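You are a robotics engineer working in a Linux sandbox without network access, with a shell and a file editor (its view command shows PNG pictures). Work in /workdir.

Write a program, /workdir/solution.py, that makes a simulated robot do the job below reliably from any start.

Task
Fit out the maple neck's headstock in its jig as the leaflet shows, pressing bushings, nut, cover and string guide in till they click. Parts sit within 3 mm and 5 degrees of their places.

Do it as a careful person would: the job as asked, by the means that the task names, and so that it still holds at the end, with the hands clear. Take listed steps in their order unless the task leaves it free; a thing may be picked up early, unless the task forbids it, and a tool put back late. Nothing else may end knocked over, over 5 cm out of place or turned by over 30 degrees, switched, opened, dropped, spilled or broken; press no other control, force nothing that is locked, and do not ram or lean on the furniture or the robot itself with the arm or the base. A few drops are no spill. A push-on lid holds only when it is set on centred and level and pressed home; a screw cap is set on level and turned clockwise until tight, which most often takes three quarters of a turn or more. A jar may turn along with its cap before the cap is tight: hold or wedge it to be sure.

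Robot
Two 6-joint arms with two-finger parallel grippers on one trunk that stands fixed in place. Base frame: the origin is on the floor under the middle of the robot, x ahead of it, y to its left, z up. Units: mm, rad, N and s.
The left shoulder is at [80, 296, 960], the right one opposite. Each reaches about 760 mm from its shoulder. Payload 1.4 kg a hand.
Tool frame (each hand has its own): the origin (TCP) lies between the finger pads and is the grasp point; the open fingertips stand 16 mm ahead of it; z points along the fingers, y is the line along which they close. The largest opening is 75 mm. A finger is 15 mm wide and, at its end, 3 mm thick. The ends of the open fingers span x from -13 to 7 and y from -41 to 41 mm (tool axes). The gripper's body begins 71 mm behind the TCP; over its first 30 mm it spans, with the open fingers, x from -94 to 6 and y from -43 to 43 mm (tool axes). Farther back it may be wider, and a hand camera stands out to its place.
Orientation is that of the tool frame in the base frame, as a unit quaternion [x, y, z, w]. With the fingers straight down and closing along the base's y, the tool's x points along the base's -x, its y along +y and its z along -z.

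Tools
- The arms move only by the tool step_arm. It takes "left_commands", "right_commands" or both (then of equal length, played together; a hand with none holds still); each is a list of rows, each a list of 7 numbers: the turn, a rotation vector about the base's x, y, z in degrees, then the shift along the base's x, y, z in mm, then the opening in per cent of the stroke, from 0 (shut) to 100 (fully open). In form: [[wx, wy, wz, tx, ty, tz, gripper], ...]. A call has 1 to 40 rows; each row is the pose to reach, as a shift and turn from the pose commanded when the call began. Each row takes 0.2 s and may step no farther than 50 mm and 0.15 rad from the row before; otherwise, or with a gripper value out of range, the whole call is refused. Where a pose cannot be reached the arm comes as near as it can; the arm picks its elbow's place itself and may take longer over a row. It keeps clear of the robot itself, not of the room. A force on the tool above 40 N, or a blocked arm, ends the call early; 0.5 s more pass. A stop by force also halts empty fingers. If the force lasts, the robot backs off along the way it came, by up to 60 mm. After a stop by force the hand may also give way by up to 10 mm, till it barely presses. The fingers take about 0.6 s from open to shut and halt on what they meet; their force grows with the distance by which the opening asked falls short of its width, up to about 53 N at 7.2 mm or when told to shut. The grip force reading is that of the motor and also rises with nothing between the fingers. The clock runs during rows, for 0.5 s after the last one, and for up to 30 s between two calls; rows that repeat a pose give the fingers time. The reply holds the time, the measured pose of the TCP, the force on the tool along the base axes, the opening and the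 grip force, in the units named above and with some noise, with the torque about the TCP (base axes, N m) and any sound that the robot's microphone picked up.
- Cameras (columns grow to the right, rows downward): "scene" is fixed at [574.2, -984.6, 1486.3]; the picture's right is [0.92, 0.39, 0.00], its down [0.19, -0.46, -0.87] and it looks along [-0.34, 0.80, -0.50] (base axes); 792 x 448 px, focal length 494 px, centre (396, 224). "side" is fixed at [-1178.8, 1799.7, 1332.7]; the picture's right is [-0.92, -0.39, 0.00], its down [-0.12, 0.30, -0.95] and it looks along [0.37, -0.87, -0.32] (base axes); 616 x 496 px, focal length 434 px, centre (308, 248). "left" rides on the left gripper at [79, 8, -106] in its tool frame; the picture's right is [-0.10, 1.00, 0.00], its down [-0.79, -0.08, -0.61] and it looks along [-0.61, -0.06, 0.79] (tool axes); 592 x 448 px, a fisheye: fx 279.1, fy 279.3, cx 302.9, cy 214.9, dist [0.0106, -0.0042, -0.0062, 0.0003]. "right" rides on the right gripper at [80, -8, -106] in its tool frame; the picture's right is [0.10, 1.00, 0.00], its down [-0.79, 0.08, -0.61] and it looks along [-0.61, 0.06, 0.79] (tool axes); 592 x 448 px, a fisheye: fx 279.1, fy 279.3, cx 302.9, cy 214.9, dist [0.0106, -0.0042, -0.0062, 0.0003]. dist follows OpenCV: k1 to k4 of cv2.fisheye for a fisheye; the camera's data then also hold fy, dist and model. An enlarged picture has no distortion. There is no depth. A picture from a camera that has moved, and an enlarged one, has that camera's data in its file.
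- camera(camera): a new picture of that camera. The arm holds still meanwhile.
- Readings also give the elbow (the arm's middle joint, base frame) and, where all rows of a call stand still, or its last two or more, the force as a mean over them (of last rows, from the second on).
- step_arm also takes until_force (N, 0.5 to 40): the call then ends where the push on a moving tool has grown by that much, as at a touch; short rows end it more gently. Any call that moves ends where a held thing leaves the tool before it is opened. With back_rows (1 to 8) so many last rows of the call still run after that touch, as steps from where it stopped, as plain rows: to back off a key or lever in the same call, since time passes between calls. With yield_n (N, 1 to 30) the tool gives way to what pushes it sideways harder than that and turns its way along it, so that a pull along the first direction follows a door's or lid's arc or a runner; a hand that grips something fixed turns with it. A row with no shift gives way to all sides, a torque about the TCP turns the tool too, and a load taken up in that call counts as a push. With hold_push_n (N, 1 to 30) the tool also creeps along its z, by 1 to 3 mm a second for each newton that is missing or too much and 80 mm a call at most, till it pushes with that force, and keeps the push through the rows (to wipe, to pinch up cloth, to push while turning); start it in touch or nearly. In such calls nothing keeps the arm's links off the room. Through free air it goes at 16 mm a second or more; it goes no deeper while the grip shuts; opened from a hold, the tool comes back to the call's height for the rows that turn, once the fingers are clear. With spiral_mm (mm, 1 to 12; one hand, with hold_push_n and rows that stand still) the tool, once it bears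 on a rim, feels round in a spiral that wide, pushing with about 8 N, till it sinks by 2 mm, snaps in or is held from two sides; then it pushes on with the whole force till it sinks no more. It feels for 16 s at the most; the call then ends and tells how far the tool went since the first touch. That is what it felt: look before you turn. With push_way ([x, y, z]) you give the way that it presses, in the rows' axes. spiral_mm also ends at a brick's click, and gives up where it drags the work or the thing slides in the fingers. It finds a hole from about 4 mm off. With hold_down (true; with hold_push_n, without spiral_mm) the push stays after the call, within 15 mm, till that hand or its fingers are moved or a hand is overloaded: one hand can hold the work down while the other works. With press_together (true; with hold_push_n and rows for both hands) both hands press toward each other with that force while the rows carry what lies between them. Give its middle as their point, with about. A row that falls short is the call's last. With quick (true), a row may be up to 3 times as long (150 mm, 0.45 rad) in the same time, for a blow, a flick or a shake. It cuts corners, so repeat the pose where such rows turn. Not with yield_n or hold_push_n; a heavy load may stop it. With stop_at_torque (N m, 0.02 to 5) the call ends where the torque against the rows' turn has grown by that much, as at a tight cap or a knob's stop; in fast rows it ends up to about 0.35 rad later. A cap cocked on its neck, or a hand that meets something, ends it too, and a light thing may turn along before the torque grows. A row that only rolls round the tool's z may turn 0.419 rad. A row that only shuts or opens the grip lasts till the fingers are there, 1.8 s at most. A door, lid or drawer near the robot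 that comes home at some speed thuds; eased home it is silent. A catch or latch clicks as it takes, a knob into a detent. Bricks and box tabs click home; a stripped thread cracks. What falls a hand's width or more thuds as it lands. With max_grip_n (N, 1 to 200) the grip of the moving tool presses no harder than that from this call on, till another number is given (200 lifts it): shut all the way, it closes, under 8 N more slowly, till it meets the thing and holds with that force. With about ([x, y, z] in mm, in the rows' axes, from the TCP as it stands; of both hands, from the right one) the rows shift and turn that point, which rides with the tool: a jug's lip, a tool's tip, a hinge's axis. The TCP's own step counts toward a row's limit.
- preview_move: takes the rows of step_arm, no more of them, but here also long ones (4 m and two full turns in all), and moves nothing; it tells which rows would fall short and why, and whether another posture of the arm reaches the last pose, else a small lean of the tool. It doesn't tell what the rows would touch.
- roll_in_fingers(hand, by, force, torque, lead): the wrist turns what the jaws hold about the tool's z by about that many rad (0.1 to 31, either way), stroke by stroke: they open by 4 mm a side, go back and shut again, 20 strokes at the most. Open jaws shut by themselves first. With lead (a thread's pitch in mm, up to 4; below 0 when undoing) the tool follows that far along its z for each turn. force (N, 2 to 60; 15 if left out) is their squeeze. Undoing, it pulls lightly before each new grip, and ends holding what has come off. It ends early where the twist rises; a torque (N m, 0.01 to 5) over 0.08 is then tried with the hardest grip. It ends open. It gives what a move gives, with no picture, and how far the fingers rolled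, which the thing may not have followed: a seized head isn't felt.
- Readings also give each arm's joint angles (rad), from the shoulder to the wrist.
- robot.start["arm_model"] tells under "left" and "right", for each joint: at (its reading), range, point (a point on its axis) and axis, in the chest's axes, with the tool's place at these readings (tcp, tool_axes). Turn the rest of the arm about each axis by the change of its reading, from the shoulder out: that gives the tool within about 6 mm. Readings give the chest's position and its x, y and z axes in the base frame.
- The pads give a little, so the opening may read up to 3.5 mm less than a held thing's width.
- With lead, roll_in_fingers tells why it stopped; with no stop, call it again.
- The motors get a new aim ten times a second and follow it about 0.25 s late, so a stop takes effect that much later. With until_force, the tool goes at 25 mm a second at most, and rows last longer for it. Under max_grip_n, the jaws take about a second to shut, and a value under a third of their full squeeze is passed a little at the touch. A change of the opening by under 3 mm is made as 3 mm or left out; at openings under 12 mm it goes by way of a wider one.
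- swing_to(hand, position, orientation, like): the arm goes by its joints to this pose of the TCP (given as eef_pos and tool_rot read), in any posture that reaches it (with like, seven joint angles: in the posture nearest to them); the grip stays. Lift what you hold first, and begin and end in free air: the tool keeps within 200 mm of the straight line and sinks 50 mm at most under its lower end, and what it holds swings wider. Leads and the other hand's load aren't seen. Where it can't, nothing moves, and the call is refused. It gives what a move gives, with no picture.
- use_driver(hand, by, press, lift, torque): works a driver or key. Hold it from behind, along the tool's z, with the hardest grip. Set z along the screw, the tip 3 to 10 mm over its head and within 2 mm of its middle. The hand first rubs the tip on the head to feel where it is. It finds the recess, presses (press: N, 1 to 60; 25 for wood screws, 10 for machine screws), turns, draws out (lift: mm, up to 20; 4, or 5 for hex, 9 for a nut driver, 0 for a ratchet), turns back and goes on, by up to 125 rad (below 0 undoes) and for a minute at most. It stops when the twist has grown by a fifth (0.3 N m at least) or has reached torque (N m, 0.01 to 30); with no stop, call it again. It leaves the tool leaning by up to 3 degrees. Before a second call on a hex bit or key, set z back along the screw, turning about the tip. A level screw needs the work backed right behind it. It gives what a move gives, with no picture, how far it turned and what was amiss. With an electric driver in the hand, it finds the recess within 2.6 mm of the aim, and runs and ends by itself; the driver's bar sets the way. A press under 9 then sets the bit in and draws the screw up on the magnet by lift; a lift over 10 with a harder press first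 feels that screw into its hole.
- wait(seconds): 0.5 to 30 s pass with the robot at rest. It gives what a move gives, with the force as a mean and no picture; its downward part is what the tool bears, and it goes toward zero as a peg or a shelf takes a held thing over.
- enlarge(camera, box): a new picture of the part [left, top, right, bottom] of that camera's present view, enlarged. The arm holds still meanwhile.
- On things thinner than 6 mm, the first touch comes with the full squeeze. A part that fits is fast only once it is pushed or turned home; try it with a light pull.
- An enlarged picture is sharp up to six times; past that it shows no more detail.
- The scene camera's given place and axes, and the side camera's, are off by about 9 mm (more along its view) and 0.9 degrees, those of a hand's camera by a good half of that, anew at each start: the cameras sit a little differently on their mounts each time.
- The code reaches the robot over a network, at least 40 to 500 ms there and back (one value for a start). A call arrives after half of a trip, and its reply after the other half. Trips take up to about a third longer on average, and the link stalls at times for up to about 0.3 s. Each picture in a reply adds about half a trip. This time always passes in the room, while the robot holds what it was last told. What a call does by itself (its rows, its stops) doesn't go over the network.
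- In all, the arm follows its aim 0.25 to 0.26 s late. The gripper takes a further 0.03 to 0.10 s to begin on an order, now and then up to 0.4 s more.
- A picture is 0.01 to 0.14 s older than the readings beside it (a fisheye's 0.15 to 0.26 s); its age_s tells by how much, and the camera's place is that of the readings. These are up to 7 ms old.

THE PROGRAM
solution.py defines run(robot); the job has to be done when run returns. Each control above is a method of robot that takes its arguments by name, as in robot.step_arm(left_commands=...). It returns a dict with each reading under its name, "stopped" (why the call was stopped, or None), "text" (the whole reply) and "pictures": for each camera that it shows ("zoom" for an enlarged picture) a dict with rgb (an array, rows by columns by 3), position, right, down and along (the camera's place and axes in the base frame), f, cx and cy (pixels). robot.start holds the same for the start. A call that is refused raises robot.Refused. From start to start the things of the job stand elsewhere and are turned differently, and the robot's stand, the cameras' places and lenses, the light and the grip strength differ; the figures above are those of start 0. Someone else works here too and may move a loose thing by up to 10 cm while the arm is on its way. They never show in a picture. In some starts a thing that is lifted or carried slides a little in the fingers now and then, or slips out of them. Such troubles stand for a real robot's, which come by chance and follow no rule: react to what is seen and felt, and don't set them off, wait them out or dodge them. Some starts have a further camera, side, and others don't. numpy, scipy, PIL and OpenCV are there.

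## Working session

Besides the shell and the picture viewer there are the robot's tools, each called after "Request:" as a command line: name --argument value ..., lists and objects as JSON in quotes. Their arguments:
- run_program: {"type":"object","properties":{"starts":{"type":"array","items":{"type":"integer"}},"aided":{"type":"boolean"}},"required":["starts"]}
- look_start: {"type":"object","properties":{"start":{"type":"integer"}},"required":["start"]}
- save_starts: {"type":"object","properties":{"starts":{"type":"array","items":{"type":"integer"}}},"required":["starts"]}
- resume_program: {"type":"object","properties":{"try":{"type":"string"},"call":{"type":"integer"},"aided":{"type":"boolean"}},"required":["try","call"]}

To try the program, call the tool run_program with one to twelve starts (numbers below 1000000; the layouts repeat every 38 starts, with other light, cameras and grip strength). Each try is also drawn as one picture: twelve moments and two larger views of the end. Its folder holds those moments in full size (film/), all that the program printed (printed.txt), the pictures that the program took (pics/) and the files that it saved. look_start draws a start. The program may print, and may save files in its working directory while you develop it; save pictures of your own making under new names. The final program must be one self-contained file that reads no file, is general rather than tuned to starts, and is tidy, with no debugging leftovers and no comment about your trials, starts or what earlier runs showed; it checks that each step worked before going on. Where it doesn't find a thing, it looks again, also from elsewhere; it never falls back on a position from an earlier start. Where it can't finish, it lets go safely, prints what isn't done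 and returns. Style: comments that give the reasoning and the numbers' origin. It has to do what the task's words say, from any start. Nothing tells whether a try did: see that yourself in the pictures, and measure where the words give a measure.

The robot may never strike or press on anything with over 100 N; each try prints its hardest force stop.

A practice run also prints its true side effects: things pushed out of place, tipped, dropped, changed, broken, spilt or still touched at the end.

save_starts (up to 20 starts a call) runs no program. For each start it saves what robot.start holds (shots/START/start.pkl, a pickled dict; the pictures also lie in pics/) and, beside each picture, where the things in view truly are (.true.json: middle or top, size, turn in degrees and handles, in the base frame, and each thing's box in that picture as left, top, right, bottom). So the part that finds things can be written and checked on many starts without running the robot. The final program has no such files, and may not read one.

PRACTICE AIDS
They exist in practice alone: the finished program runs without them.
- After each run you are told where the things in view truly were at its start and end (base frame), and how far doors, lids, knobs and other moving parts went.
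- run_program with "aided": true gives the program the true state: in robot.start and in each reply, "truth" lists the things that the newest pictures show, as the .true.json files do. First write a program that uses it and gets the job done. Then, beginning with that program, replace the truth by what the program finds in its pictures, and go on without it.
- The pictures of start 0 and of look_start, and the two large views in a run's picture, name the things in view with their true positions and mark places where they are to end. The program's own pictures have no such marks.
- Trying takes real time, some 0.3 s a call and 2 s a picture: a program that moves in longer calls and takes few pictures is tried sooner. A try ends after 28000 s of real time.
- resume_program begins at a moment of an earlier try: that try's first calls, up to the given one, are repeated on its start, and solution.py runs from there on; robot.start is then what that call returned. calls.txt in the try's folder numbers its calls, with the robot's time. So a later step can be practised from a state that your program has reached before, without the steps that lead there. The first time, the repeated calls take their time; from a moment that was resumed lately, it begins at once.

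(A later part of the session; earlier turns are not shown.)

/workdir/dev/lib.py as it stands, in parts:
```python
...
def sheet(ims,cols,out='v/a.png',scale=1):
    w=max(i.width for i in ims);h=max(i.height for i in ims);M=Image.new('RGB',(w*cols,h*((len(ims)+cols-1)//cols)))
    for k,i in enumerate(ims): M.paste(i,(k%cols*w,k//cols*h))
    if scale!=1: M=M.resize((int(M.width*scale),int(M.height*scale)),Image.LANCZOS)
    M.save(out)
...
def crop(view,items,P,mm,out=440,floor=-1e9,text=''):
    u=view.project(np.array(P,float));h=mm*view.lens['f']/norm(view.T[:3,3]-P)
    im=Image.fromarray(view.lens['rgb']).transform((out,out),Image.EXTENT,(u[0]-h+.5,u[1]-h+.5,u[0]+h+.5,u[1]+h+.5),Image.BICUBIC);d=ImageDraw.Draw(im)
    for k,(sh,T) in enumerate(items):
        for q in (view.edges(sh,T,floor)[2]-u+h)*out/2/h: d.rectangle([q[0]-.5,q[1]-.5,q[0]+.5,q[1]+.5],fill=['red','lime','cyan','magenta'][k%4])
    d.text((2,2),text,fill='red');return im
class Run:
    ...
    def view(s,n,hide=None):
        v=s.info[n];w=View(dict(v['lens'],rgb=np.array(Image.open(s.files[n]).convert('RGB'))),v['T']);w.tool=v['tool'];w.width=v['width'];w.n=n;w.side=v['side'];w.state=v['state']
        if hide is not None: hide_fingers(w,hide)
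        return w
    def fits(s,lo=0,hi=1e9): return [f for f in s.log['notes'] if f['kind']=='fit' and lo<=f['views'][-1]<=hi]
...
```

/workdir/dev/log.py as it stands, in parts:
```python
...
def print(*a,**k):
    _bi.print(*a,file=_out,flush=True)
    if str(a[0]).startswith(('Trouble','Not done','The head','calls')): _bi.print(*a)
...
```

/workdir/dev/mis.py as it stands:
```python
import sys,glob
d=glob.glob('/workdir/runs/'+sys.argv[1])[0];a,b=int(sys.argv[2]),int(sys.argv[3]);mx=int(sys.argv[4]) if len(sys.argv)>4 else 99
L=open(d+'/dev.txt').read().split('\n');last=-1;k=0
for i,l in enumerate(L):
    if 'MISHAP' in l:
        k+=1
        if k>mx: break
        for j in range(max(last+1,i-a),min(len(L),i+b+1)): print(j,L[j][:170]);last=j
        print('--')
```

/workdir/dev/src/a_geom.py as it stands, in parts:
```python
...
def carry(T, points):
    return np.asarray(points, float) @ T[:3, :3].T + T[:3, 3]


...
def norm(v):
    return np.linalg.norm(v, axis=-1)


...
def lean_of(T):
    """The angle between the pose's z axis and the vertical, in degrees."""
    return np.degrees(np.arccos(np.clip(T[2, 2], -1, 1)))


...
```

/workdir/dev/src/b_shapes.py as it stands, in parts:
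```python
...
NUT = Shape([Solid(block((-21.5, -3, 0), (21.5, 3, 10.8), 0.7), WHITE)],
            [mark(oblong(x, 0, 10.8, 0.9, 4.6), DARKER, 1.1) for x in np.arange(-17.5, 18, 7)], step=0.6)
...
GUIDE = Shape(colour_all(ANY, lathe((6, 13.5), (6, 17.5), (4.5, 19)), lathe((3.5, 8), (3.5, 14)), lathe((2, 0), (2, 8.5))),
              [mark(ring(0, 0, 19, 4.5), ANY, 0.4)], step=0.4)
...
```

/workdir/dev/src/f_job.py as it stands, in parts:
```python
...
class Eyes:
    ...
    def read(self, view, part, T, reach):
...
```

```bash
cd /workdir && python3 dev/mis.py 053_start152 22 12 2; python3 dev/mis.py 053_start155 18 3 1; cat dev/q.py; cat dev/lib.py
```

```text
230    thread [ 0.38 -1.05  1.06 -0.2  -0.08 -0.08]
231    thread [ 0.63 -1.45 -0.77 -0.17 -0.14 -0.01]
232    line [-0.93 -0.03 -0.28 -0.08  0.1  -0.06] 0.99 151
233    see bushing [ 631.67 -105.48  780.64    0.03    0.01 -103.9 ] 0.88 85
234    line [ 0.46  0.26  0.1  -0.13  0.1  -0.02] 1.00 100
235    see bushing [ 632.19 -106.35  780.64    0.07    0.05 -103.9 ] 1.00 86
236    line [-0.01  0.08  0.17 -0.1   0.07 -0.04] 0.99 113
237    land 2 [ 0.49 -0.13  0.02] [0.84 0.53 1.36]
238    press 9 [-4.6   0.02 -4.04] False tilt 35
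239    press 14 [-5.63 -0.13 -6.59] False tilt 35
240    #356 heard: snap
241    press 19 [-7.49  0.11 -9.65] True tilt 35
242    line [ 0.05 -0.2   0.21 -0.11  0.11  0.03] 0.97 112
243    seated bushing [ 0.13 -0.28 -0.1  -0.43  0.6   0.  ] 1.00 50
244 move bushing [496.37 269.07 751.84  -0.01   0.01   1.03] cost 2.21 left [395.75  -2.26 739.58   0.     0.   -45.  ] False tilt 5 lean 0
245    see bushing [495.1  269.65 751.84   0.02   0.08   1.04] 0.97 155
246    land 2 [-1.29  0.8   0.22] [ 1.35 -0.    0.49]
247    grip [ 1.25  0.83 -0.32] 13.0
248    held [ 0.15  0.16  0.11 -0.31  1.13 -0.  ] 0.98 102
249 move bushing [396.87  -4.44 739.58   0.     0.   -45.  ] cost 1.01 right [ 634.1  -143.72  778.62    0.01    0.05  -73.9 ] True tilt 30 lean 0
250    see bushing [389.52   4.16 739.58   0.     0.   -45.  ] 0.00 154
251    see bushing [393.97   4.61 739.58   0.     0.   -45.  ] 0.00 168
252 MISHAP the bushing is no longer where it was
253 scan right [396.87  -4.44 740.  ] 10
254    hint [396.87  -4.44 746.  ] [([405.0, 6.0, 746.0], 180, 0.0), ([395.0, -18.0, 744.0], 0, 0.0)]
255    hint [431.87  -4.44 746.  ] [([422.0, 11.0, 746.0], 180, 0.0), ([440.0, 15.0, 744.0], 0, 0.0)]
256    hint [414.37  25.87 746.  ] [([422.0, 11.0, 746.0], 180, 0.0), ([419.0, 22.0, 744.0], 0, 0.0)]
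257    hint [379.37  25.87 746.  ] [([372.0, 11.0, 746.0], 180, 0.0), ([393.0, 8.0, 744.0], 0, 0.0)]
258    hint [361.87  -4.44 746.  ] [([372.0, -8.0, 746.0], 180, 0.0), ([344.0, -24.0, 744.0], 0, 0.0)]
259    hint [379.37 -34.75 746.  ] [([379.0, -55.0, 746.0], 64, 0.34), ([374.0, -53.0, 746.0], 180, 0.15)]
260    hint [414.37 -34.75 746.  ] [([419.0, -55.0, 746.0], 180, 0.0), ([395.0, -18.0, 744.0], 0, 0.0)]
261    see bushing [377.17 -59.46 739.99  -0.02  -0.05   0.  ] 0.94 176
262 move bushing [377.17 -59.46 739.99  -0.02  -0.05   0.  ] cost 1.53 right [ 634.1  -143.72  778.62    0.03    0.03    1.1 ] True tilt 30 lean 0
263    see bushing [377.26 -59.63 739.97  -0.    -0.06   0.  ] 0.96 158
264    land 2 [-0.28  0.98  0.14] [ 0.5  -0.87  0.51]
--
557    line [ 0.12  1.54 -0.22  0.24 -0.21  0.24] 0.99 76
558    line [-0.3   1.49  0.12  0.09  0.09  0.02] 0.97 73
559    seated truss rod cover [ 0.24 -0.03  0.07 -0.2   0.   -0.13] 1.00 197
560 == checkpoint 6 call 860
561 move string guide [508.83 179.87 743.85   0.02   0.03   1.03] cost 4.01 right [ 612.74 -125.13  777.45    0.02    0.04  -28.9 ] True tilt 45 lean 0
562    see string guide [507.49 180.68 743.85  -0.02   0.01   1.03] 0.82 177
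563    land 3 [ 0.57 -1.4  -0.25] [0.12 0.35 1.55]
564    grip [ 0.61 -1.39 -0.25] 10.5
565    held [ -1.3    0.8   -1.07 -16.07  -2.54  -0.13] 0.56 155
566    base [-1.35  0.84 -0.35 -0.06  0.01  0.11] 1.00 56
567    land 3 [ 0.53 -0.7   1.37] [ 1.24 -1.23 -1.53]
568    land   [-2.4   0.36  0.63] [-0.18 14.79 -0.23]
569    touch  [-3.31  0.95 -1.4 ] [-0.4  14.82 -0.23]
570    slide  [-1.94  0.13 -1.54] [-0.1  14.89  0.12]
571    right  [-1.49  0.58 -0.82] [-0.07 -0.01 -0.07]
572    sink   [-2.52  0.85 -3.43] [-0.05  0.09  0.25]
573    line [ 0.88  0.22  0.16 -0.1  -0.02  0.01] 0.98 50
574    see string guide [ 603.86 -127.59  779.66   -6.5     2.74  -28.88] 0.22 197
575    line [ 0.2   1.88 -0.05  0.04  0.03  0.14] 0.92 38
576    see string guide [ 611.97 -123.24  779.45    0.03    0.04  -28.92] 0.07 138
577    line [-0.2   0.45 -0.27 -0.02  0.07  0.05] 0.93 55
578    see string guide [ 605.83 -127.41  779.44    0.02    0.02  -28.89] 0.17 193
579 MISHAP the string guide does not stand in its hole
580    see string guide [ 607.1  -127.17  779.45    0.02    0.04  -28.9 ] 0.17 194
581 scan right [ 612.74 -125.13  740.  ] 10
582    hint [ 612.74 -125.13  790.81] [([607.0, -127.0, 790.0], 67, 0.89), ([598.0, -135.0, 792.0], 98, 0.52)]
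583    inspect string guide [ 596.67 -142.65  795.52  -44.59  103.04   30.36] [ 595.52 -143.61  796.02  -46.73  104.78   32.03] lean 110 0.85 0.57
584 move string guide [ 596.67 -142.65  795.52  -44.59  103.04   30.36] cost 11.52 right [ 391.8  -130.58  747.17  -23.81   92.88   20.52] False tilt 145 lean 110
585    see string guide [ 594.16 -142.64  794.97  -34.78  104.33   30.7 ] 0.82 100
586    land 1 [-0.34 -0.62 -0.26] [0. 0. 0.]
587    grip [ 0.69 -0.25 -0.19] 10.5
588    held [-0.46 -0.15  0.02  0.42  0.58 -0.  ] 0.97 35
589 scan right [ 402.6 -122.9  740. ] 7
590    hint [ 402.6 -122.9  746. ] [([409.0, -118.0, 744.0], 73, 0.69), ([404.0, -123.0, 752.0], 173, 0.46)]
591    hint [ 437.6 -122.9  746. ] [([416.0, -122.0, 746.0], 88, 0.32), ([418.0, -121.0, 751.0], 180, 0.14)]
--
190    grip [ 0.63  0.85 -0.15] 12.9
191    held [ 0.02  0.18  0.34 -0.38 -0.27  0.  ] 1.00 123
192    base [ 0.16 -0.03 -1.08  0.02  0.21 -0.13] 0.99 104
193    post [ 0.13 -0.03  0.01] 0.95 116
194    land 8 [-0.38  0.17 -1.34] [-1.58 -0.55 -2.95]
195    land   [-1.46  0.24  3.34] [  0.54 -12.3   -0.38]
196    touch  [-2.02 -0.23 -1.81] [  0.31 -12.3   -0.63]
197    slide  [-0.23 -0.62 -2.03] [ -0.04 -12.27  -0.03]
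198    right  [ 0.79 -0.12 -9.89] [-0.05 -0.45 -0.15]
199    sink   [-0.52 -0.64 -8.33] [-0.27  0.28 -0.02]
200    thread [ 0.17  0.42  2.15 -0.02  0.12 -0.37]
201    thread [-0.02  0.57  0.84  0.01  0.14  0.19]
202    line [ 1.24 -0.19 -0.56 -0.    0.22 -0.07] 0.96 132
203    see bushing [ 640.78 -214.57  780.71    0.19   -0.18  -59.56] 0.95 109
204    line [ 0.53  0.13 -0.35  0.04  0.18  0.08] 0.97 96
205    see bushing [ 640.18 -209.4   780.7     0.09   -0.27  -59.56] 1.00 107
206    line [ 0.35 -0.37 -0.11 -0.05  0.08 -0.12] 0.98 176
207    see bushing [ 641.11 -212.    780.7     0.1    -0.2   -59.56] 0.98 108
208 MISHAP the bushing does not stand in its hole
209    see bushing [ 640.94 -212.08  780.71    0.09   -0.23  -59.56] 0.98 108
210 move bushing [ 640.94 -212.08  780.71    0.09   -0.23  -59.56] cost 3.38 right [ 635.66 -212.14  778.69   -0.01   -0.13  -14.56] True tilt 30 lean 0
211    see bushing [ 641.15 -212.82  780.72    0.19   -0.29  -59.56] 0.96 114
--
exec(open('/workdir/dev/lib.py').read())
def calls(r,lo,hi):
    for n in range(lo,hi+1):
        name,kw,rep=r.log['calls'][n-1]
        side='left' if any('left' in str(k)+str(v if isinstance(v,str) else '') for k,v in kw.items()) else 'right'
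        if name in('camera','enlarge'): print(n,name,side);continue
        rows=kw.get(side+'_commands',[])
        print(n,name,side,len(rows),'g%.0f'%rows[-1][6] if rows else '',np.array(rep.get(side+'_eef_pos',0)),'w',rep.get(side+'_width'),'q',np.array(rep.get(side+'_joint angles',0)),rep.get('heard') or '',(rep.get('stopped') or '')[:60])
def truth(r,n,name):
    t=r.log['calls'][n-1][2].get('truth') or []
    return [x for x in t if name in x['name']]
import sys,glob,pickle,os,json,time
from PIL import Image,ImageDraw
for _f in sorted(glob.glob('/workdir/dev/src/*.py')): exec(compile(open(_f).read(),_f,'exec'))
np.set_printoptions(precision=2,suppress=True,linewidth=170)
def overlay(view,items,text='',floor=-1e9,out=None):
    a=np.array(view.lens['rgb']);a=np.where(view.clear[...,None]>0,a,(a*0.6+[0,0,70]).astype('u1'))
    im=Image.fromarray(a.astype('u1'));d=ImageDraw.Draw(im)
    for k,(sh,T) in enumerate(items):
        for u in view.edges(sh,T,floor)[2]: d.rectangle([u[0],u[1],u[0]+1,u[1]+1],fill=['red','lime','cyan','magenta'][k%4])
    d.text((3,3),text,fill='red')
    return im
def sheet(ims,cols,out='v/a.png',scale=1):
    w=max(i.width for i in ims);h=max(i.height for i in ims);M=Image.new('RGB',(w*cols,h*((len(ims)+cols-1)//cols)))
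    for k,i in enumerate(ims): M.paste(i,(k%cols*w,k//cols*h))
    if scale!=1: M=M.resize((int(M.width*scale),int(M.height*scale)),Image.LANCZOS)
    M.save(out)
def sfm_views():
    st,V,X=pickle.load(open('/workdir/dev/sfm3.pkl','rb'));Q,t,s=pickle.load(open('/workdir/dev/align.pkl','rb'))
    for v in V:
        T=np.eye(4);T[:3,3]=s*Q@v['P']+t;T[:3,:3]=Q@v['Rt'];v['T']=T
    return st,V
def camT(c):
    T=np.eye(4);T[:3,:3]=Rotation.from_matrix(np.array([c['right'],c['down'],c['along']]).T).as_matrix();T[:3,3]=c['position'];return T
def show6(T): s=six_of(T);return np.r_[s[:3],np.degrees(s[3:])]
from scipy.optimize import least_squares
from scipy.spatial import cKDTree
def measure(build,p0,views,fixed=(),reaches=(1.5,1,.6,.4,.3),floor=-1e9,quiet=False,sig=None):
    """build(p) -> list of (shape,T) or per-view list via callable; refines parameters"""
    names=[k for k in p0 if k not in fixed];x=np.array([p0[k] for k in names],float);x00=x.copy()
    P=lambda x:type('P',(),{**p0,**dict(zip(names,x))})
    def contours(x):
        items=build(P(x));out=[]
        for i,v in enumerate(views):
            it=items(i) if callable(items) else items
            e=[(v.edges(sh,T,floor),T) for sh,T in it]
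            out.append((np.vstack([a[2] for a,T in e]),np.vstack([a[3] for a,T in e]),np.vstack([a[1] for a,T in e]),np.concatenate([v.lens['f']/carry(inv(v.T)@T,a[0])[:,2] for a,T in e])))
        return out
    for rg in reaches:
        M=[]
        for v,(px,n,tone,sc) in zip(views,contours(x)):
            if len(px)<3: M.append(None);continue
            d,s=find_edges(v,px,n,tone,np.maximum(rg*sc,2));ok=s>0.06
            M.append((px[ok]+d[ok,None]*n[ok],px[ok],n[ok],sc[ok]))
        def res(x):
            r=[]
            for m,(px,n,tone,sc) in zip(M,contours(x)):
                if m is None or not len(m[0]): continue
                j=cKDTree(np.c_[px,n*8]).query(np.c_[m[1],m[2]*8])[1]
                nn=unit(n[j]+m[2]);r.append(((m[0]-px[j])*nn).sum(1)/m[3]*np.minimum(1,m[3]/5))
            return np.concatenate(r)
        r0=res(x);J=np.array([np.clip((res(x+0.05*e)-res(x-0.05*e))/0.1,-30,30) for e in np.eye(len(x))]).T;dx=np.zeros(len(x))
        for _ in range(10):
            w=1/(1+((r0+J@dx)/(rg/3))**2)**2;H=J.T@(J*w[:,None])+0.05*np.eye(len(x));dx=-np.linalg.solve(H,J.T@(r0*w)+0.05*(x-x00))
        x=x+dx
    sd=np.sqrt(np.diag(np.linalg.inv(H)))*0.15
    if not quiet: print(len(r0),'pts med %.3f'%np.median(np.abs(r0+J@dx)),' '.join('%s=%.2f%s'%(k,v,'(%.1f)'%s if s>0.1 else '') for k,v,s in zip(names,x,sd)))
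    return P(x)
def crop(view,items,P,mm,out=440,floor=-1e9,text=''):
    u=view.project(np.array(P,float));h=mm*view.lens['f']/norm(view.T[:3,3]-P)
    im=Image.fromarray(view.lens['rgb']).transform((out,out),Image.EXTENT,(u[0]-h+.5,u[1]-h+.5,u[0]+h+.5,u[1]+h+.5),Image.BICUBIC);d=ImageDraw.Draw(im)
    for k,(sh,T) in enumerate(items):
        for q in (view.edges(sh,T,floor)[2]-u+h)*out/2/h: d.rectangle([q[0]-.5,q[1]-.5,q[0]+.5,q[1]+.5],fill=['red','lime','cyan','magenta'][k%4])
    d.text((2,2),text,fill='red');return im
class Run:
    def __init__(s,n):
        s.dir=n if os.path.isdir(str(n)) else sorted(glob.glob('/workdir/runs/%03d_*'%int(n)))[0]
        s.log=pickle.load(open(s.dir+'/log.pkl','rb'))
        fs=[f for f in sorted(glob.glob(s.dir+'/pics/*.png'),key=lambda f:int(os.path.basename(f).split('_')[0])) if not os.path.basename(f).startswith('000_')]
        s.info={v['n']:v for v in s.log['views']};s.files={}
        k=max(0,len(fs)-len(s.log['views']))
        for v in s.log['views']:
            if k<len(fs): s.files[v['n']]=fs[k];k+=1
    def view(s,n,hide=None):
        v=s.info[n];w=View(dict(v['lens'],rgb=np.array(Image.open(s.files[n]).convert('RGB'))),v['T']);w.tool=v['tool'];w.width=v['width'];w.n=n;w.side=v['side'];w.state=v['state']
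        if hide is not None: hide_fingers(w,hide)
        return w
    def fits(s,lo=0,hi=1e9): return [f for f in s.log['notes'] if f['kind']=='fit' and lo<=f['views'][-1]<=hi]
    def show(s,lo,hi,cols=4,scale=.75,hide=1.5,out='v/a.png'):
        ims=[]
        for n in s.info:
            if lo<=n<=hi:
                fs=[f for f in s.fits(n,n) if f['shape']!='?']
                best={}
                for f in fs: best[f['shape'],tuple((f['T'][:2,3]/15).round())]=f
                ims.append(overlay(s.view(n,hide),[(globals()[f['shape']],f['T']) for f in best.values()],'%d '%n+' '.join('%s %.2f/%d'%(f['shape'],f['support'],f['count']) for f in best.values())))
        sheet(ims,cols,out,scale)
def load_ck(path):
    G=globals()
    class U(pickle.Unpickler):
        def persistent_load(s,n): return None if n=='robot' else G[n]
        def find_class(s,m,n):
            if m in('<run_path>','solution','__main__'):
                o=G[n.split('.')[0]]
                for a in n.split('.')[1:]: o=getattr(o,a)
                return o
            return super().find_class(m,n)
    return U(open(path,'rb')).load()
```

```bash
cd /workdir && sed -n 592,720p runs/053_start152/dev.txt | grep -v "hint" | cut -c1-170 | head -90; cat runs/053_start152/printed.txt
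```

```text
   inspect string guide [ 415.94 -113.38  741.9    88.73   27.6  -121.46] [ 414.74 -113.6   741.89   90.22   20.47 -124.53] lean 72 0.74 0.35
scan right [ 514.13 -205.33  740.  ] 10
scan right [510.81  -5.36 740.  ] 10
scan left [507.49 194.62 740.  ] 10
   inspect string guide [748.08 191.98 746.63 -32.41  88.1   30.85] [750.17 189.95 746.75 -39.33  83.23  39.78] lean 92 0.31 0.54
scan left [504.17 394.59 740.  ] 10
   inspect string guide [628.66 228.55 803.33  23.59  88.88 -24.66] [628.66 228.55 803.33  23.59  88.88 -24.66] lean 91 0.70 0.00
scan right [ 404.15 -207.15  740.  ] 5
scan right [400.83  -7.18 740.  ] 8
scan left [397.51 192.79 740.  ] 6
scan left [394.19 392.76 740.  ] 6
   inspect string guide [601.25 371.41 798.91  17.66  71.16 -20.28] [601.25 371.41 798.91  17.66  71.16 -20.28] lean 73 0.43 0.00
scan right [ 624.12 -203.5   740.  ] 10
scan right [620.8   -3.53 740.  ] 10
   inspect string guide [ 588.2  -183.49  791.01   96.1    47.21  -96.06] [ 587.8  -184.66  791.04   99.55   42.41  -98.78] lean 90 0.46 0.17
   inspect string guide [ 634.05 -189.54  787.25  -69.98   53.21   95.01] [ 634.05 -189.54  787.25  -69.98   53.21   95.01] lean 76 0.48 0.00
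scan left [617.48 196.44 740.  ] 10
   inspect string guide [ 668.22  237.01  748.26 -107.3    44.49   93.8 ] [ 668.22  237.01  748.26 -107.3    44.49   93.8 ] lean 97 0.37 0.00
scan left [614.16 396.41 740.  ] 10
scan right [ 612.74 -125.13  740.  ] 10
scan right [ 514.13 -205.33  740.  ] 10
   inspect string guide [ 673.56 -460.53  740.46    7.01   12.41   -0.  ] [ 672.65 -458.72  740.58   12.48   13.08   -0.48] lean 14 0.32 0.25
scan right [510.81  -5.36 740.  ] 10
   inspect string guide [ 415.09 -113.06  742.27   94.32   23.44 -122.63] [ 415.99 -112.97  741.89   88.47   27.32 -121.51] lean 75 0.35 0.73
scan left [507.49 194.62 740.  ] 9
Trouble with the string guide: no string guide is to be found where the hands can take it.
Trouble with the string guide: no string guide is to be found where the hands can take it.
The headstock is fitted out.
calls 1437 pics 559 real 1969 s cpu 346 s
```

```bash
cd /workdir && cat > /tmp/a.py <<'E'
exec(open('/workdir/dev/q.py').read())
r=Run('runs/053_start152')
# find the inspect views near (415,-113)
out=[]
for f in r.fits():
    if f['shape']=='GUIDE' and norm(f['T'][:2,3]-(415,-113))<8 and f['support']>0.3:
        out.append((f['views'][-1],round(f['support'],2),f['count']))
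import collections
best={}
for n,s,c in out:
    best[n]=max(best.get(n,(0,0)),(s,c))
print(best)
ims=[]
for n in list(best)[:8]:
    v=r.view(n,1.5)
    fs=[f for f in r.fits(n,n) if f['shape']=='GUIDE']
    f=max(fs,key=lambda f:f['support'])
    ims.append(crop(v,[(GUIDE,f['T'])],carry(f['T'],(0,0,8)),22,360,text='%d %.2f lean %.0f'%(n,f['support'],lean_of(f['T']))))
sheet(ims,4)
E
python3 /tmp/a.py; cat dev/src/c_vision.py
```

```text
{911: (np.float64(0.69), 237), 920: (np.float64(0.39), 230), 922: (np.float64(0.75), 252), 924: (np.float64(0.45), 253), 1082: (np.float64(0.78), 253), 1085: (np.float64(0.75), 251), 1087: (np.float64(0.39), 249), 1119: (np.float64(0.53), 232), 1123: (np.float64(0.77), 252), 1125: (np.float64(0.68), 238), 1225: (np.float64(0.83), 253), 1229: (np.float64(0.77), 251), 1231: (np.float64(0.48), 256), 1268: (np.float64(0.65), 234), 1272: (np.float64(0.76), 251), 1274: (np.float64(0.4), 255), 1371: (np.float64(0.79), 253), 1376: (np.float64(0.77), 249), 1378: (np.float64(0.71), 238), 1380: (np.float64(0.76), 197)}

# --------------------------------------------------------------------------- seeing

def to_pixels(lens, points):
    """Pixel places of points given in the camera's frame; (0, 0) is the first pixel's middle."""
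    x, y, z = np.moveaxis(points, -1, 0)
    if 'dist' in lens:
        radius = np.hypot(x, y) + 1e-9
        angle = np.arctan2(radius, z)
        gain = angle * np.polyval(np.r_[lens['dist'][::-1], 1], angle ** 2) / radius
    else:
        gain = 1 / np.maximum(z, 1e-3)
    return np.stack([lens['cx'] + lens['f'] * gain * x, lens['cy'] + lens.get('fy', lens['f']) * gain * y], -1) - 0.5


def sample(image, pixels):
    return cv2.remap(image, pixels.astype('f4'), None, cv2.INTER_LINEAR)


def tones(rgb):
    """Lightness and yellowness as logarithms, which keep their contrast in a shadow."""
    return np.stack([np.log(rgb.mean(-1) + 40) * 1.4,
                     np.log((rgb[..., :2].mean(-1) + 12) / (rgb[..., 2] + 12)) * 1.2], -1)


class View:
    """A picture, the pose of the camera that took it, and the mask of its usable pixels."""

    def __init__(self, picture, T):
        self.lens, self.T = picture, T
        self.rgb = cv2.GaussianBlur(picture['rgb'].astype('f4'), (0, 0), 0.7)
        self.uncover()

    def uncover(self):
        self.clear = np.zeros(self.rgb.shape[:2], 'u1')
        self.clear[4:-4, 4:-4] = 1

    def project(self, points):
        return to_pixels(self.lens, carry(inv(self.T), points))

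    def cover(self, shape, T, margin=1.0, floor=-np.inf):
        """Rule out the pixels that a shape hides (above `floor`), and `margin` mm round them."""
        for solid in shape.solids:
            points = carry(T, solid.outline(carry(inv(T), self.T[:3, 3]), 3.0)[0])
            points = points[carry(inv(self.T), points)[:, 2] > 20]  # the rest lies far outside the picture
            if len(points) < 3 or points[:, 2].max() < floor:
                continue
            points[:, 2] = np.maximum(points[:, 2], floor)
            scale = self.lens['f'] / norm(points.mean(0) - self.T[:3, 3])
            outline = cv2.convexHull(np.clip(self.project(points), -9000, 9000).round().astype('i4'))
            cv2.fillConvexPoly(self.clear, outline, 0)
            cv2.polylines(self.clear, [outline], True, 0, int(2 * margin * scale) + 1)

    def edges(self, shape, T, floor=-np.inf):
        """The shape's edges that should show here: points, tones, pixels, outward normals."""
        points, way, tone = shape.edges(carry(inv(T), self.T[:3, 3]))
        world = carry(T, points)
        pixels = self.project(world)
        along = unit(self.project(carry(T, points + 0.01 * way)) - pixels)
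        keep = (sample(self.clear, np.clip(pixels, -9, 9000)[None])[0] > 0) & (world[:, 2] > floor)
        distance = norm(world - self.T[:3, 3])
        keep &= distance < 2.5 * distance[keep].min(initial=np.inf)  # the far ones of a slanting view blur together
        return points[keep], tone[keep], pixels[keep], along[keep][:, ::-1] * (-1, 1)


def find_edges(view, pixels, normals, tone, reach):
    """For each pixel, how far along its normal the nearest good edge lies, and how strong it is."""
    stride = np.maximum(reach / 12, 0.5)[:, None]
    offsets = np.arange(-16, 17) * stride
    line = pixels[:, None] + offsets[..., None] * normals[:, None]
    along = normals[:, None, ::-1] * (-1, 1) * np.maximum(stride, 0.8)[..., None]
    rgb = np.mean([sample(view.rgb, line + k * along) for k in range(-2, 3)], 0, float)
    # A logarithm would pull a blurred edge toward its dark side, so its tangent is used here.
    mean = rgb.mean(1, keepdims=True)
    profile = (tones(mean + 0.01 * (rgb - mean)) - tones(mean)) * 100
    drop = (profile[:, :-4] + profile[:, 1:-3] - profile[:, 3:-1] - profile[:, 4:]) / 2
    plain = norm(drop)
    known = np.any(tone, axis=1)[:, None]
    strength = np.where(known, 0.75 * np.maximum((drop * tone[:, None]).sum(-1), 0) + 0.25 * plain, plain)
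    strength *= sample(view.clear, line[:, 2:-2]) > 0
    left, middle, right = strength[:, :-2], strength[:, 1:-1], strength[:, 2:]
    peak = offsets[:, 3:-3] + 0.5 * stride * (left - right) / np.minimum(left + right - 2 * middle, -1e-6)
    merit = np.sqrt(middle) * (middle >= np.maximum(left, right)) * np.exp(-(peak / reach[:, None]) ** 2)
    pick = np.arange(len(pixels)), merit.argmax(1)
    return peak[pick], middle[pick] * (merit[pick] > 0)


class Fit:
    """A shape's pose from its edges in the views, starting at T, which is known to within `spread`.

    T: the pose found. info: what the pictures alone tell of it (inverse covariance of a nudge in
    the shape's frame). support: the share of the expected edges that are there. count: their number.
    """

    def __init__(self, shape, views, T, spread, reach=2.0, floor=-np.inf, frame=None):
        # `spread` holds in `frame`, if one is given. The 7th unknown: edges that all lie a little outside.
        local = np.eye(4) if frame is None else inv(frame) @ T
        about = np.eye(7)
        about[:3, :3] = about[3:6, 3:6] = local[:3, :3]
        about[:3, 3:6] = np.cross(local[:3, 3], local[:3, :3].T).T
        prior = about.T @ np.diag(np.r_[spread, 0.1] ** -2.0) @ about
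        self.T, self.info, self.support, self.count = T, np.zeros((6, 6)), 0.0, 0
        for radius in np.geomspace(reach, 0.5, 5).tolist() + [0.5]:
            rows = [self.measure(shape, view, radius, floor) for view in views]
            slope, miss, strength = (np.concatenate(column) for column in zip(*rows))
            if len(miss) < 8:
                return
            drift = np.r_[six_of(inv(T) @ self.T), 0]
            step = np.zeros(7)
            for _ in range(6):
                rest = miss - slope @ step
                # Edges are good to about 0.06 mm, but neighbours err alike: 40 count in full at most.
                weight = (strength / (strength + 0.08)) ** 2 / (1 + (3 * rest / radius) ** 2) ** 2
                weight *= min(1, 40 / len(miss)) / (0.06 * radius / 0.5) ** 2
                info = slope.T @ (slope * weight[:, None])
                step = np.linalg.solve(info + prior, slope.T @ (weight * miss) - prior @ drift)
            self.T = self.T @ nudge(step)
        self.info = info[:6, :6] - np.outer(info[6, :6], info[6, :6]) / (info[6, 6] + prior[6, 6])
        self.support = np.mean((np.abs(miss - slope @ step) < 0.25) & (strength > 0.05))
        self.count = len(miss)

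    @property
    def merit(self):
        """Edges found less edges missed, to compare poses that show different edges."""
        return self.count * (2 * self.support - 1)

    def measure(self, shape, view, radius, floor):
        points, tone, pixels, normals = view.edges(shape, self.T, floor)
        if not len(points):
            return np.zeros((0, 7)), np.zeros(0), np.zeros(0)
        moved = view.project(carry(self.T, points[:, None] + 0.01 * np.eye(3))) - pixels[:, None]
        pull = (moved * normals[:, None]).sum(-1) / 0.01  # pixels along the normal for each mm
        scale = norm(pull)
        offset, strength = find_edges(view, pixels, normals, tone, np.maximum(radius * scale, 2.0))
        slope = np.c_[pull, np.cross(points, pull), scale] / scale[:, None]
        return slope, offset / scale, strength


def search(shape, view, poses, reach, grain=1.0, floor=-np.inf):
    """Slide the shape level, up to `reach` mm from each of the poses (which share one place).

    Gives the best pose and the share of the shape's edges that it explains. The picture is
    resampled on a level plane, `grain` mm a pixel, where sliding is a correlation.
    """
    eye = view.T[:3, 3]
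    drawn = []
    for T in poses:
        points, way, tone = shape.edges(carry(inv(T), eye))
        middle = np.array(view.clear.shape[::-1]) / 2
        keep = (np.abs(view.project(carry(T, points)) - middle) < 1.2 * middle).all(1)
        keep &= (carry(T, points)[:, 2] > floor) & (unit(eye - carry(T, points))[:, 2] > 0.15)  # not seen edge-on
        if keep.sum() < 8:
            return poses[0], 0.0
        drawn.append((carry(T, points[keep]), carry(T, (points + 0.01 * way)[keep]), tone[keep]))
    level = np.median(drawn[0][0][:, 2])

    def flatten(points):
        return (eye + (points - eye) * (level - eye[2]) / (points[:, 2:] - eye[2]))[:, :2] / grain

    every = flatten(np.vstack([d[0] for d in drawn]))
    low, pad = np.floor(every.min(0)).astype(int), int(reach / grain)
    size = np.ceil(every.max(0)).astype(int) - low + 1
    x, y = np.meshgrid(*(np.arange(a - pad, a + n + pad) * grain for a, n in zip(low, size)), indexing='ij')
    pixels = np.clip(view.project(np.dstack([x, y, np.full(x.shape, level)])), -9, 9000)
    blur = 0.4 * grain * view.lens['f'] / norm(drawn[0][0].mean(0) - eye)
    image = cv2.GaussianBlur(tones(sample(cv2.GaussianBlur(view.rgb, (0, 0), blur), pixels)), (0, 0), 1.0)
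    clear = cv2.erode(sample(view.clear, pixels), np.ones((5, 5), 'u1')).astype('f4')
    gx, gy = np.gradient(image, axis=(0, 1))
    # Every clear edge counts alike, so that a faint outline that fits beats a bright one that doesn't.
    gain = clear / np.sqrt((gx ** 2 + gy ** 2).sum(-1) + 0.04 ** 2)
    gx, gy = gx * gain[..., None], gy * gain[..., None]
    fields = [*np.moveaxis(np.dstack([gx, gy]), -1, 0), (gx ** 2 - gy ** 2).sum(-1), (2 * gx * gy).sum(-1), clear]
    best, found = -1.0, poses[0]
    for T, (points, ahead, tone) in zip(poses, drawn):
        place = flatten(points)
        tx, ty = unit(flatten(ahead) - place).T
        plain = ~np.any(tone, axis=1)
        weights = [*(-ty * tone.T), *(tx * tone.T), plain * (ty ** 2 - tx ** 2), plain * -2 * tx * ty, tx * 0 + 1]
        sums = []
        for field, weight in zip(fields, weights):
            stamp = np.zeros(size, 'f4')
            np.add.at(stamp, tuple((place.round().astype(int) - low).T), weight)
            sums.append(cv2.matchTemplate(field.astype('f4'), stamp, cv2.TM_CCORR) if weight.any() else 0)
        score = sum(sums[:-1]) / np.maximum(sums[-1], min(0.7 * len(place), 200))
        if score.max() > best:
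            i, j = np.unravel_index(score.argmax(), score.shape)
            best, found = score.max(), shift((i - pad) * grain, (j - pad) * grain) @ T
    return found, best


def spots(view, centre, reach, tone, size):
    """Places within `reach` of `centre`, at its height, where a patch under `size` mm has this tone."""
    x, y = np.meshgrid(*(np.arange(c - reach, c + reach) for c in centre[:2]), indexing='ij')
    places = np.dstack([x, y, np.full(x.shape, centre[2])])
    pixels = np.clip(view.project(places), -9, 9000)
    image = (tones(sample(view.rgb, pixels)) @ tone).astype('f4')
    clear = cv2.erode(sample(view.clear, pixels), np.ones((5, 5), 'u1')) > 0
    image[~clear] = np.median(image[clear]) if clear.any() else 0
    disc = cv2.getStructuringElement(cv2.MORPH_ELLIPSE, (size, size))
    image = cv2.GaussianBlur(cv2.morphologyEx(image, cv2.MORPH_TOPHAT, disc), (0, 0), size / 7)
    peaks = (image >= cv2.dilate(image, disc)) & (image > 0.12) & clear
    return places[peaks][np.argsort(-image[peaks])]
```

View /workdir/v/a.png

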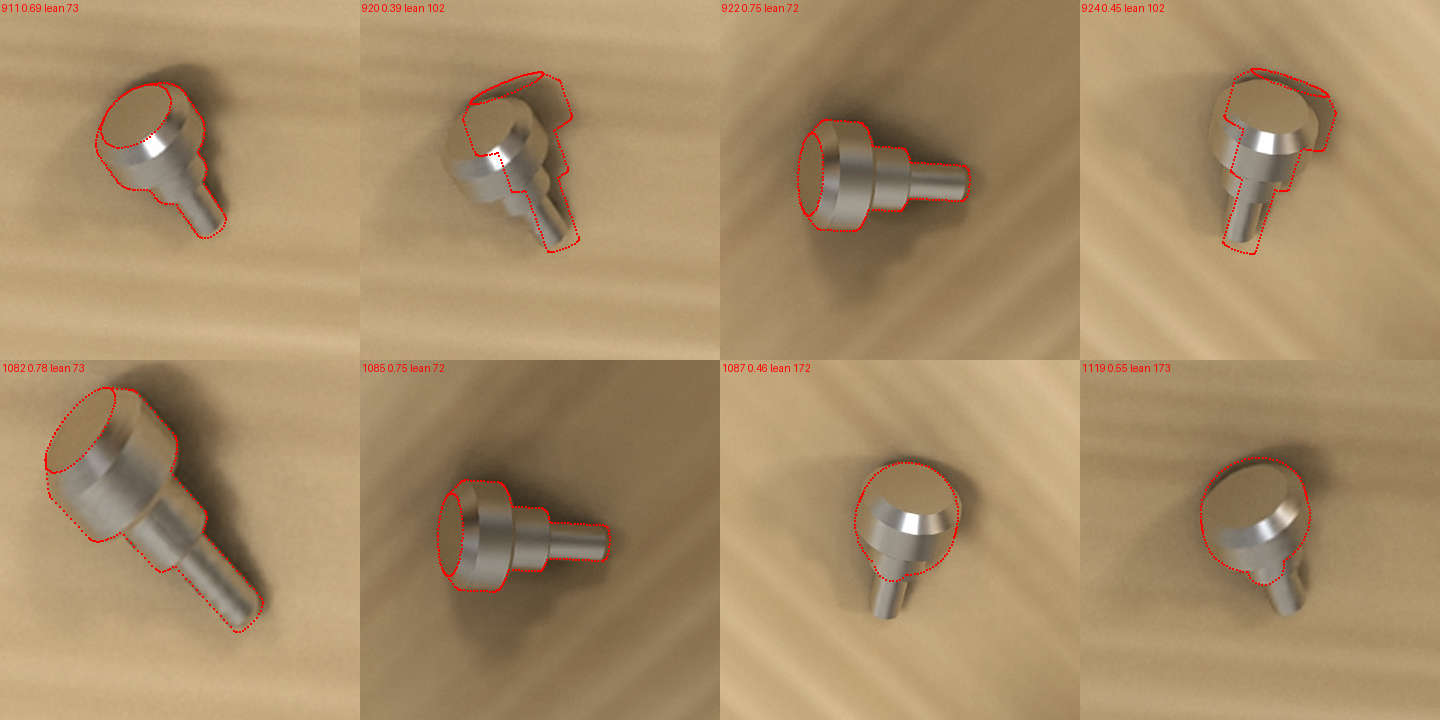

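```bash
cd /workdir && grep -n -B9 -A3 "cannot reach" runs/053_start163/dev.txt | cut -c1-170 | head -60; echo ======; grep -n -B8 "nut does not stand" runs/053_start15[48]/dev.txt | cut -c19-190 | head -40
```

```text
194-   slide  [-0.91 -0.78 -0.48] [ -0.35 -11.93   0.14]
195-   right  [-2.2  -2.64 -6.6 ] [-0.73  1.2   0.06]
196-   sink   [ 0.58  1.54 -4.9 ] [ 0.61 -0.27 -0.04]
197-   thread [ 0.37  0.57 12.67  0.08 -0.58  0.04]
198-   thread [ 0.61  1.65 12.25  0.39 -0.49  0.03]
199-   thread [-1.83  1.73 12.07  0.23  0.15  0.03]
200-   thread [ 1.22  0.23 11.65  0.29 -0.25 -0.01]
201-   thread [-1.8   2.51 11.29  0.66 -0.3   0.39]
202-   thread [ 0.39  0.63 10.38  0.29 -0.27 -0.09]
203:MISHAP the right arm cannot reach [ 554. -315.  831.]
204:MISHAP the right arm cannot reach [ 554. -315.  840.]
205:MISHAP the right arm cannot reach [ 554. -315.  840.]
206:MISHAP the right arm cannot reach [ 554. -315.  840.]
207:MISHAP the right arm cannot reach [ 554. -315.  840.]
208:MISHAP the right arm cannot reach [ 554. -315.  840.]
209:MISHAP the right arm cannot reach [ 554. -315.  840.]
210:MISHAP the right arm cannot reach [ 554. -315.  840.]
211:MISHAP the right arm cannot reach [ 554. -315.  840.]
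212:MISHAP the right arm cannot reach [ 554. -315.  840.]
213:MISHAP the right arm cannot reach [ 554. -315.  840.]
214:MISHAP the right arm cannot reach [ 554. -315.  840.]
215:Trouble with the bushings: the right arm cannot reach [ 554. -315.  840.].
216-Traceback (most recent call last):
217-  File "solution.py", line 2227, in run
218-    steps[0][1]()
--
222-                             ~~~~~~~~~~~~~~~~^^^^^^^^^^
223-  File "solution.py", line 2189, in fit_on_neck
224-    self.fill(kind, self.bench.neck, seats, np.mean(seats, 0)[:3, 3])
225-    ~~~~~~~~~^^^^^^^^^^^^^^^^^^^^^^^^^^^^^^^^^^^^^^^^^^^^^^^^^^^^^^^^
226-  File "solution.py", line 2163, in fill
227-    self.install(kind, base, seat)
228-    ~~~~~~~~~~~~^^^^^^^^^^^^^^^^^^
229-  File "solution.py", line 1871, in install
230-    raise Failure(mishap)
231:<run_path>.Failure: the right arm cannot reach [ 554. -315.  840.]
232-scan right [ 306.11 -409.25  740.  ] 10
233-   hint [ 306.11 -409.25  746.  ] [([289.0, -404.0, 746.0], 180, 0.0), ([289.0, -410.0, 744.0], 0, 0.0)]
234-   hint [ 341.11 -409.25  746.  ] [([327.0, -428.0, 746.0], 180, 0.0), ([360.0, -392.0, 744.0], 0, 0.0)]
--
381-   land 2 [-0.1   0.73 -0.37] [-0.54 -1.23 -0.74]
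382-   grip [-0.41  0.59  0.41] 13.0
383-   held [ 0.23  0.57  0.38 11.32  9.04  0.04] 0.74 90
384-   base [-0.89  0.21 -0.25 -0.06  0.19 -0.16] 0.99 126
385-   post [-0.61 -0.07  0.01] 0.98 114
386-   land 1 [ 0.31  0.57 -0.21] [0. 0. 0.]
387-   land   [2.42 0.18 2.21] [ 0.06 12.18 -0.31]
388-   touch  [ 1.79  0.62 -2.02] [ 0.13 12.22 -0.2 ]
389-   slide  [ 0.29  1.05 -2.16] [ 0.01 11.96  0.34]
390:MISHAP the right arm cannot reach [ 513. -315.  814.]
391-   held [-0.03  0.05  0.03 -0.31  0.26 -0.  ] 0.73 85
392-move bushing [ 418.06 -334.58  739.47   -0.     -0.   -120.  ] cost 0.25 right [ 512.32 -317.29  778.25    0.2     0.05 -119.33] True tilt 10 lean 0
393-   see bushing [ 416.75 -334.45  739.46   -0.01    0.02 -120.  ] 0.94 152
======
dev.txt-463-   right  [-1.26  2.87 -5.45] [0.06 0.06 0.38]
dev.txt-464-   sink   [-1.12  0.6  -4.86] [-0.07  0.31 -0.25]
dev.txt-465-   line [-1.43  0.77 -0.   -0.    0.22 -0.13] 1.00 76
dev.txt-466-   see nut [ 624.06 -122.74  794.24   -8.83    0.69    1.74] 0.79 250
dev.txt-467-   line [-0.03  0.21  0.29  0.01  0.05  0.04] 0.96 68
dev.txt-468-   see nut [ 624.71 -121.15  794.26   11.94    0.86    2.51] 0.79 250
dev.txt-469-   line [-0.55  0.44  0.09  0.07  0.13 -0.08] 1.00 72
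dev.txt-470-   see nut [ 624.82 -122.03  793.72    0.06    0.3     2.11] 0.96 251
dev.txt:471:MISHAP the nut does not stand in its hole
dev.txt-472-   see nut [ 624.91 -121.49  793.74    0.09    0.23    2.11] 0.96 250
dev.txt-473-   line [-1.21  1.    0.4   0.1   0.13 -0.1 ] 1.00 77
dev.txt-474-   see nut [ 624.13 -122.72  794.23   -8.5     0.72    1.71] 0.79 250
dev.txt-475-   line [-0.27  0.19  0.11  0.01  0.07 -0.07] 0.96 69
dev.txt-476-   see nut [ 624.65 -121.21  794.33   12.36    1.08    2.71] 0.78 250
dev.txt-477-   line [-0.32  0.25  0.2   0.03  0.09  0.07] 1.00 72
dev.txt-478-   see nut [ 624.81 -122.03  793.72    0.07    0.29    2.08] 0.96 251
dev.txt:479:MISHAP the nut does not stand in its hole

dev.txt-414-   right  [-1.35  3.57 -4.72] [ 0.34 -0.04  0.63]
dev.txt-415-   sink   [-0.49  0.1  -5.2 ] [0.05 0.   0.06]
dev.txt-416-   line [-0.55  1.67  0.38  0.04  0.09  0.11] 1.00 74
dev.txt-417-   see nut [617.43 -91.11 794.09  -6.71   0.87  -0.33] 0.84 251
dev.txt-418-   line [-0.29  1.37  0.14 -0.01  0.07  0.05] 0.93 69
dev.txt-419-   see nut [617.34 -95.53 795.57 -20.66   2.08   2.41] 0.74 251
dev.txt-420-   line [-0.8   0.64  0.11  0.03  0.06 -0.  ] 0.96 71
dev.txt-421-   see nut [618.36 -90.96 793.65   0.06   0.3    0.16] 0.69 251
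dev.txt:422:MISHAP the nut does not stand in its hole

dev.txt-442-   right  [-2.25  2.84 -3.23] [-0.28  0.02  0.6 ]
dev.txt-443-   sink   [-1.26  0.24 -4.85] [-0.02  0.33  0.18]
dev.txt-444-   line [-0.28  1.58  0.45  0.08  0.13  0.11] 1.00 74
dev.txt-445-   see nut [617.65 -91.11 794.07  -7.58   0.74  -0.41] 0.81 250
dev.txt-446-   line [ 0.1   1.22  0.09 -0.06  0.11  0.1 ] 0.93 69
dev.txt-447-   see nut [617.05 -95.73 795.82 -22.19   3.01   3.13] 0.71 250
dev.txt-448-   line [0.11 0.91 0.26 0.02 0.03 0.09] 0.97 71
dev.txt-449-   see nut [618.45 -90.84 793.64   0.04   0.34  -0.14] 0.69 251
dev.txt:450:MISHAP the nut does not stand in its hole

dev.txt-462-   right  [-1.38  2.24 -3.64] [0.32 0.1  0.42]
dev.txt-463-   sink   [-1.03  0.03 -5.05] [0.21 0.11 0.07]
```

```bash
cd /workdir && cat > /tmp/a.py <<'E'
exec(open('/workdir/dev/q.py').read())
ims=[]
for d in ('runs/053_start154','runs/053_start158'):
    r=Run(d)
    ns=sorted({f['views'][-1] for f in r.fits() if f['shape']=='NUT' and f['T'][2,3]>785 and f['T'][1,3]<0})
    k=0
    for n in ns:
        f=r.fits(n,n)[-1]
        fs=[f for f in r.fits(n,n) if f['shape']=='NUT'];f=fs[-1]
        v=r.view(n,1.5)
        if v.width>12 and k<4:
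            k+=1
            ims.append(crop(v,[(NUT,f['T'])],carry(f['T'],(0,0,5)),30,380,floor=f['T'][2,3]+3,text='%d %.2f lean %.0f'%(n,f['support'],lean_of(f['T']))))
sheet(ims,4)
E
python3 /tmp/a.py
```

```text
(no output)
```

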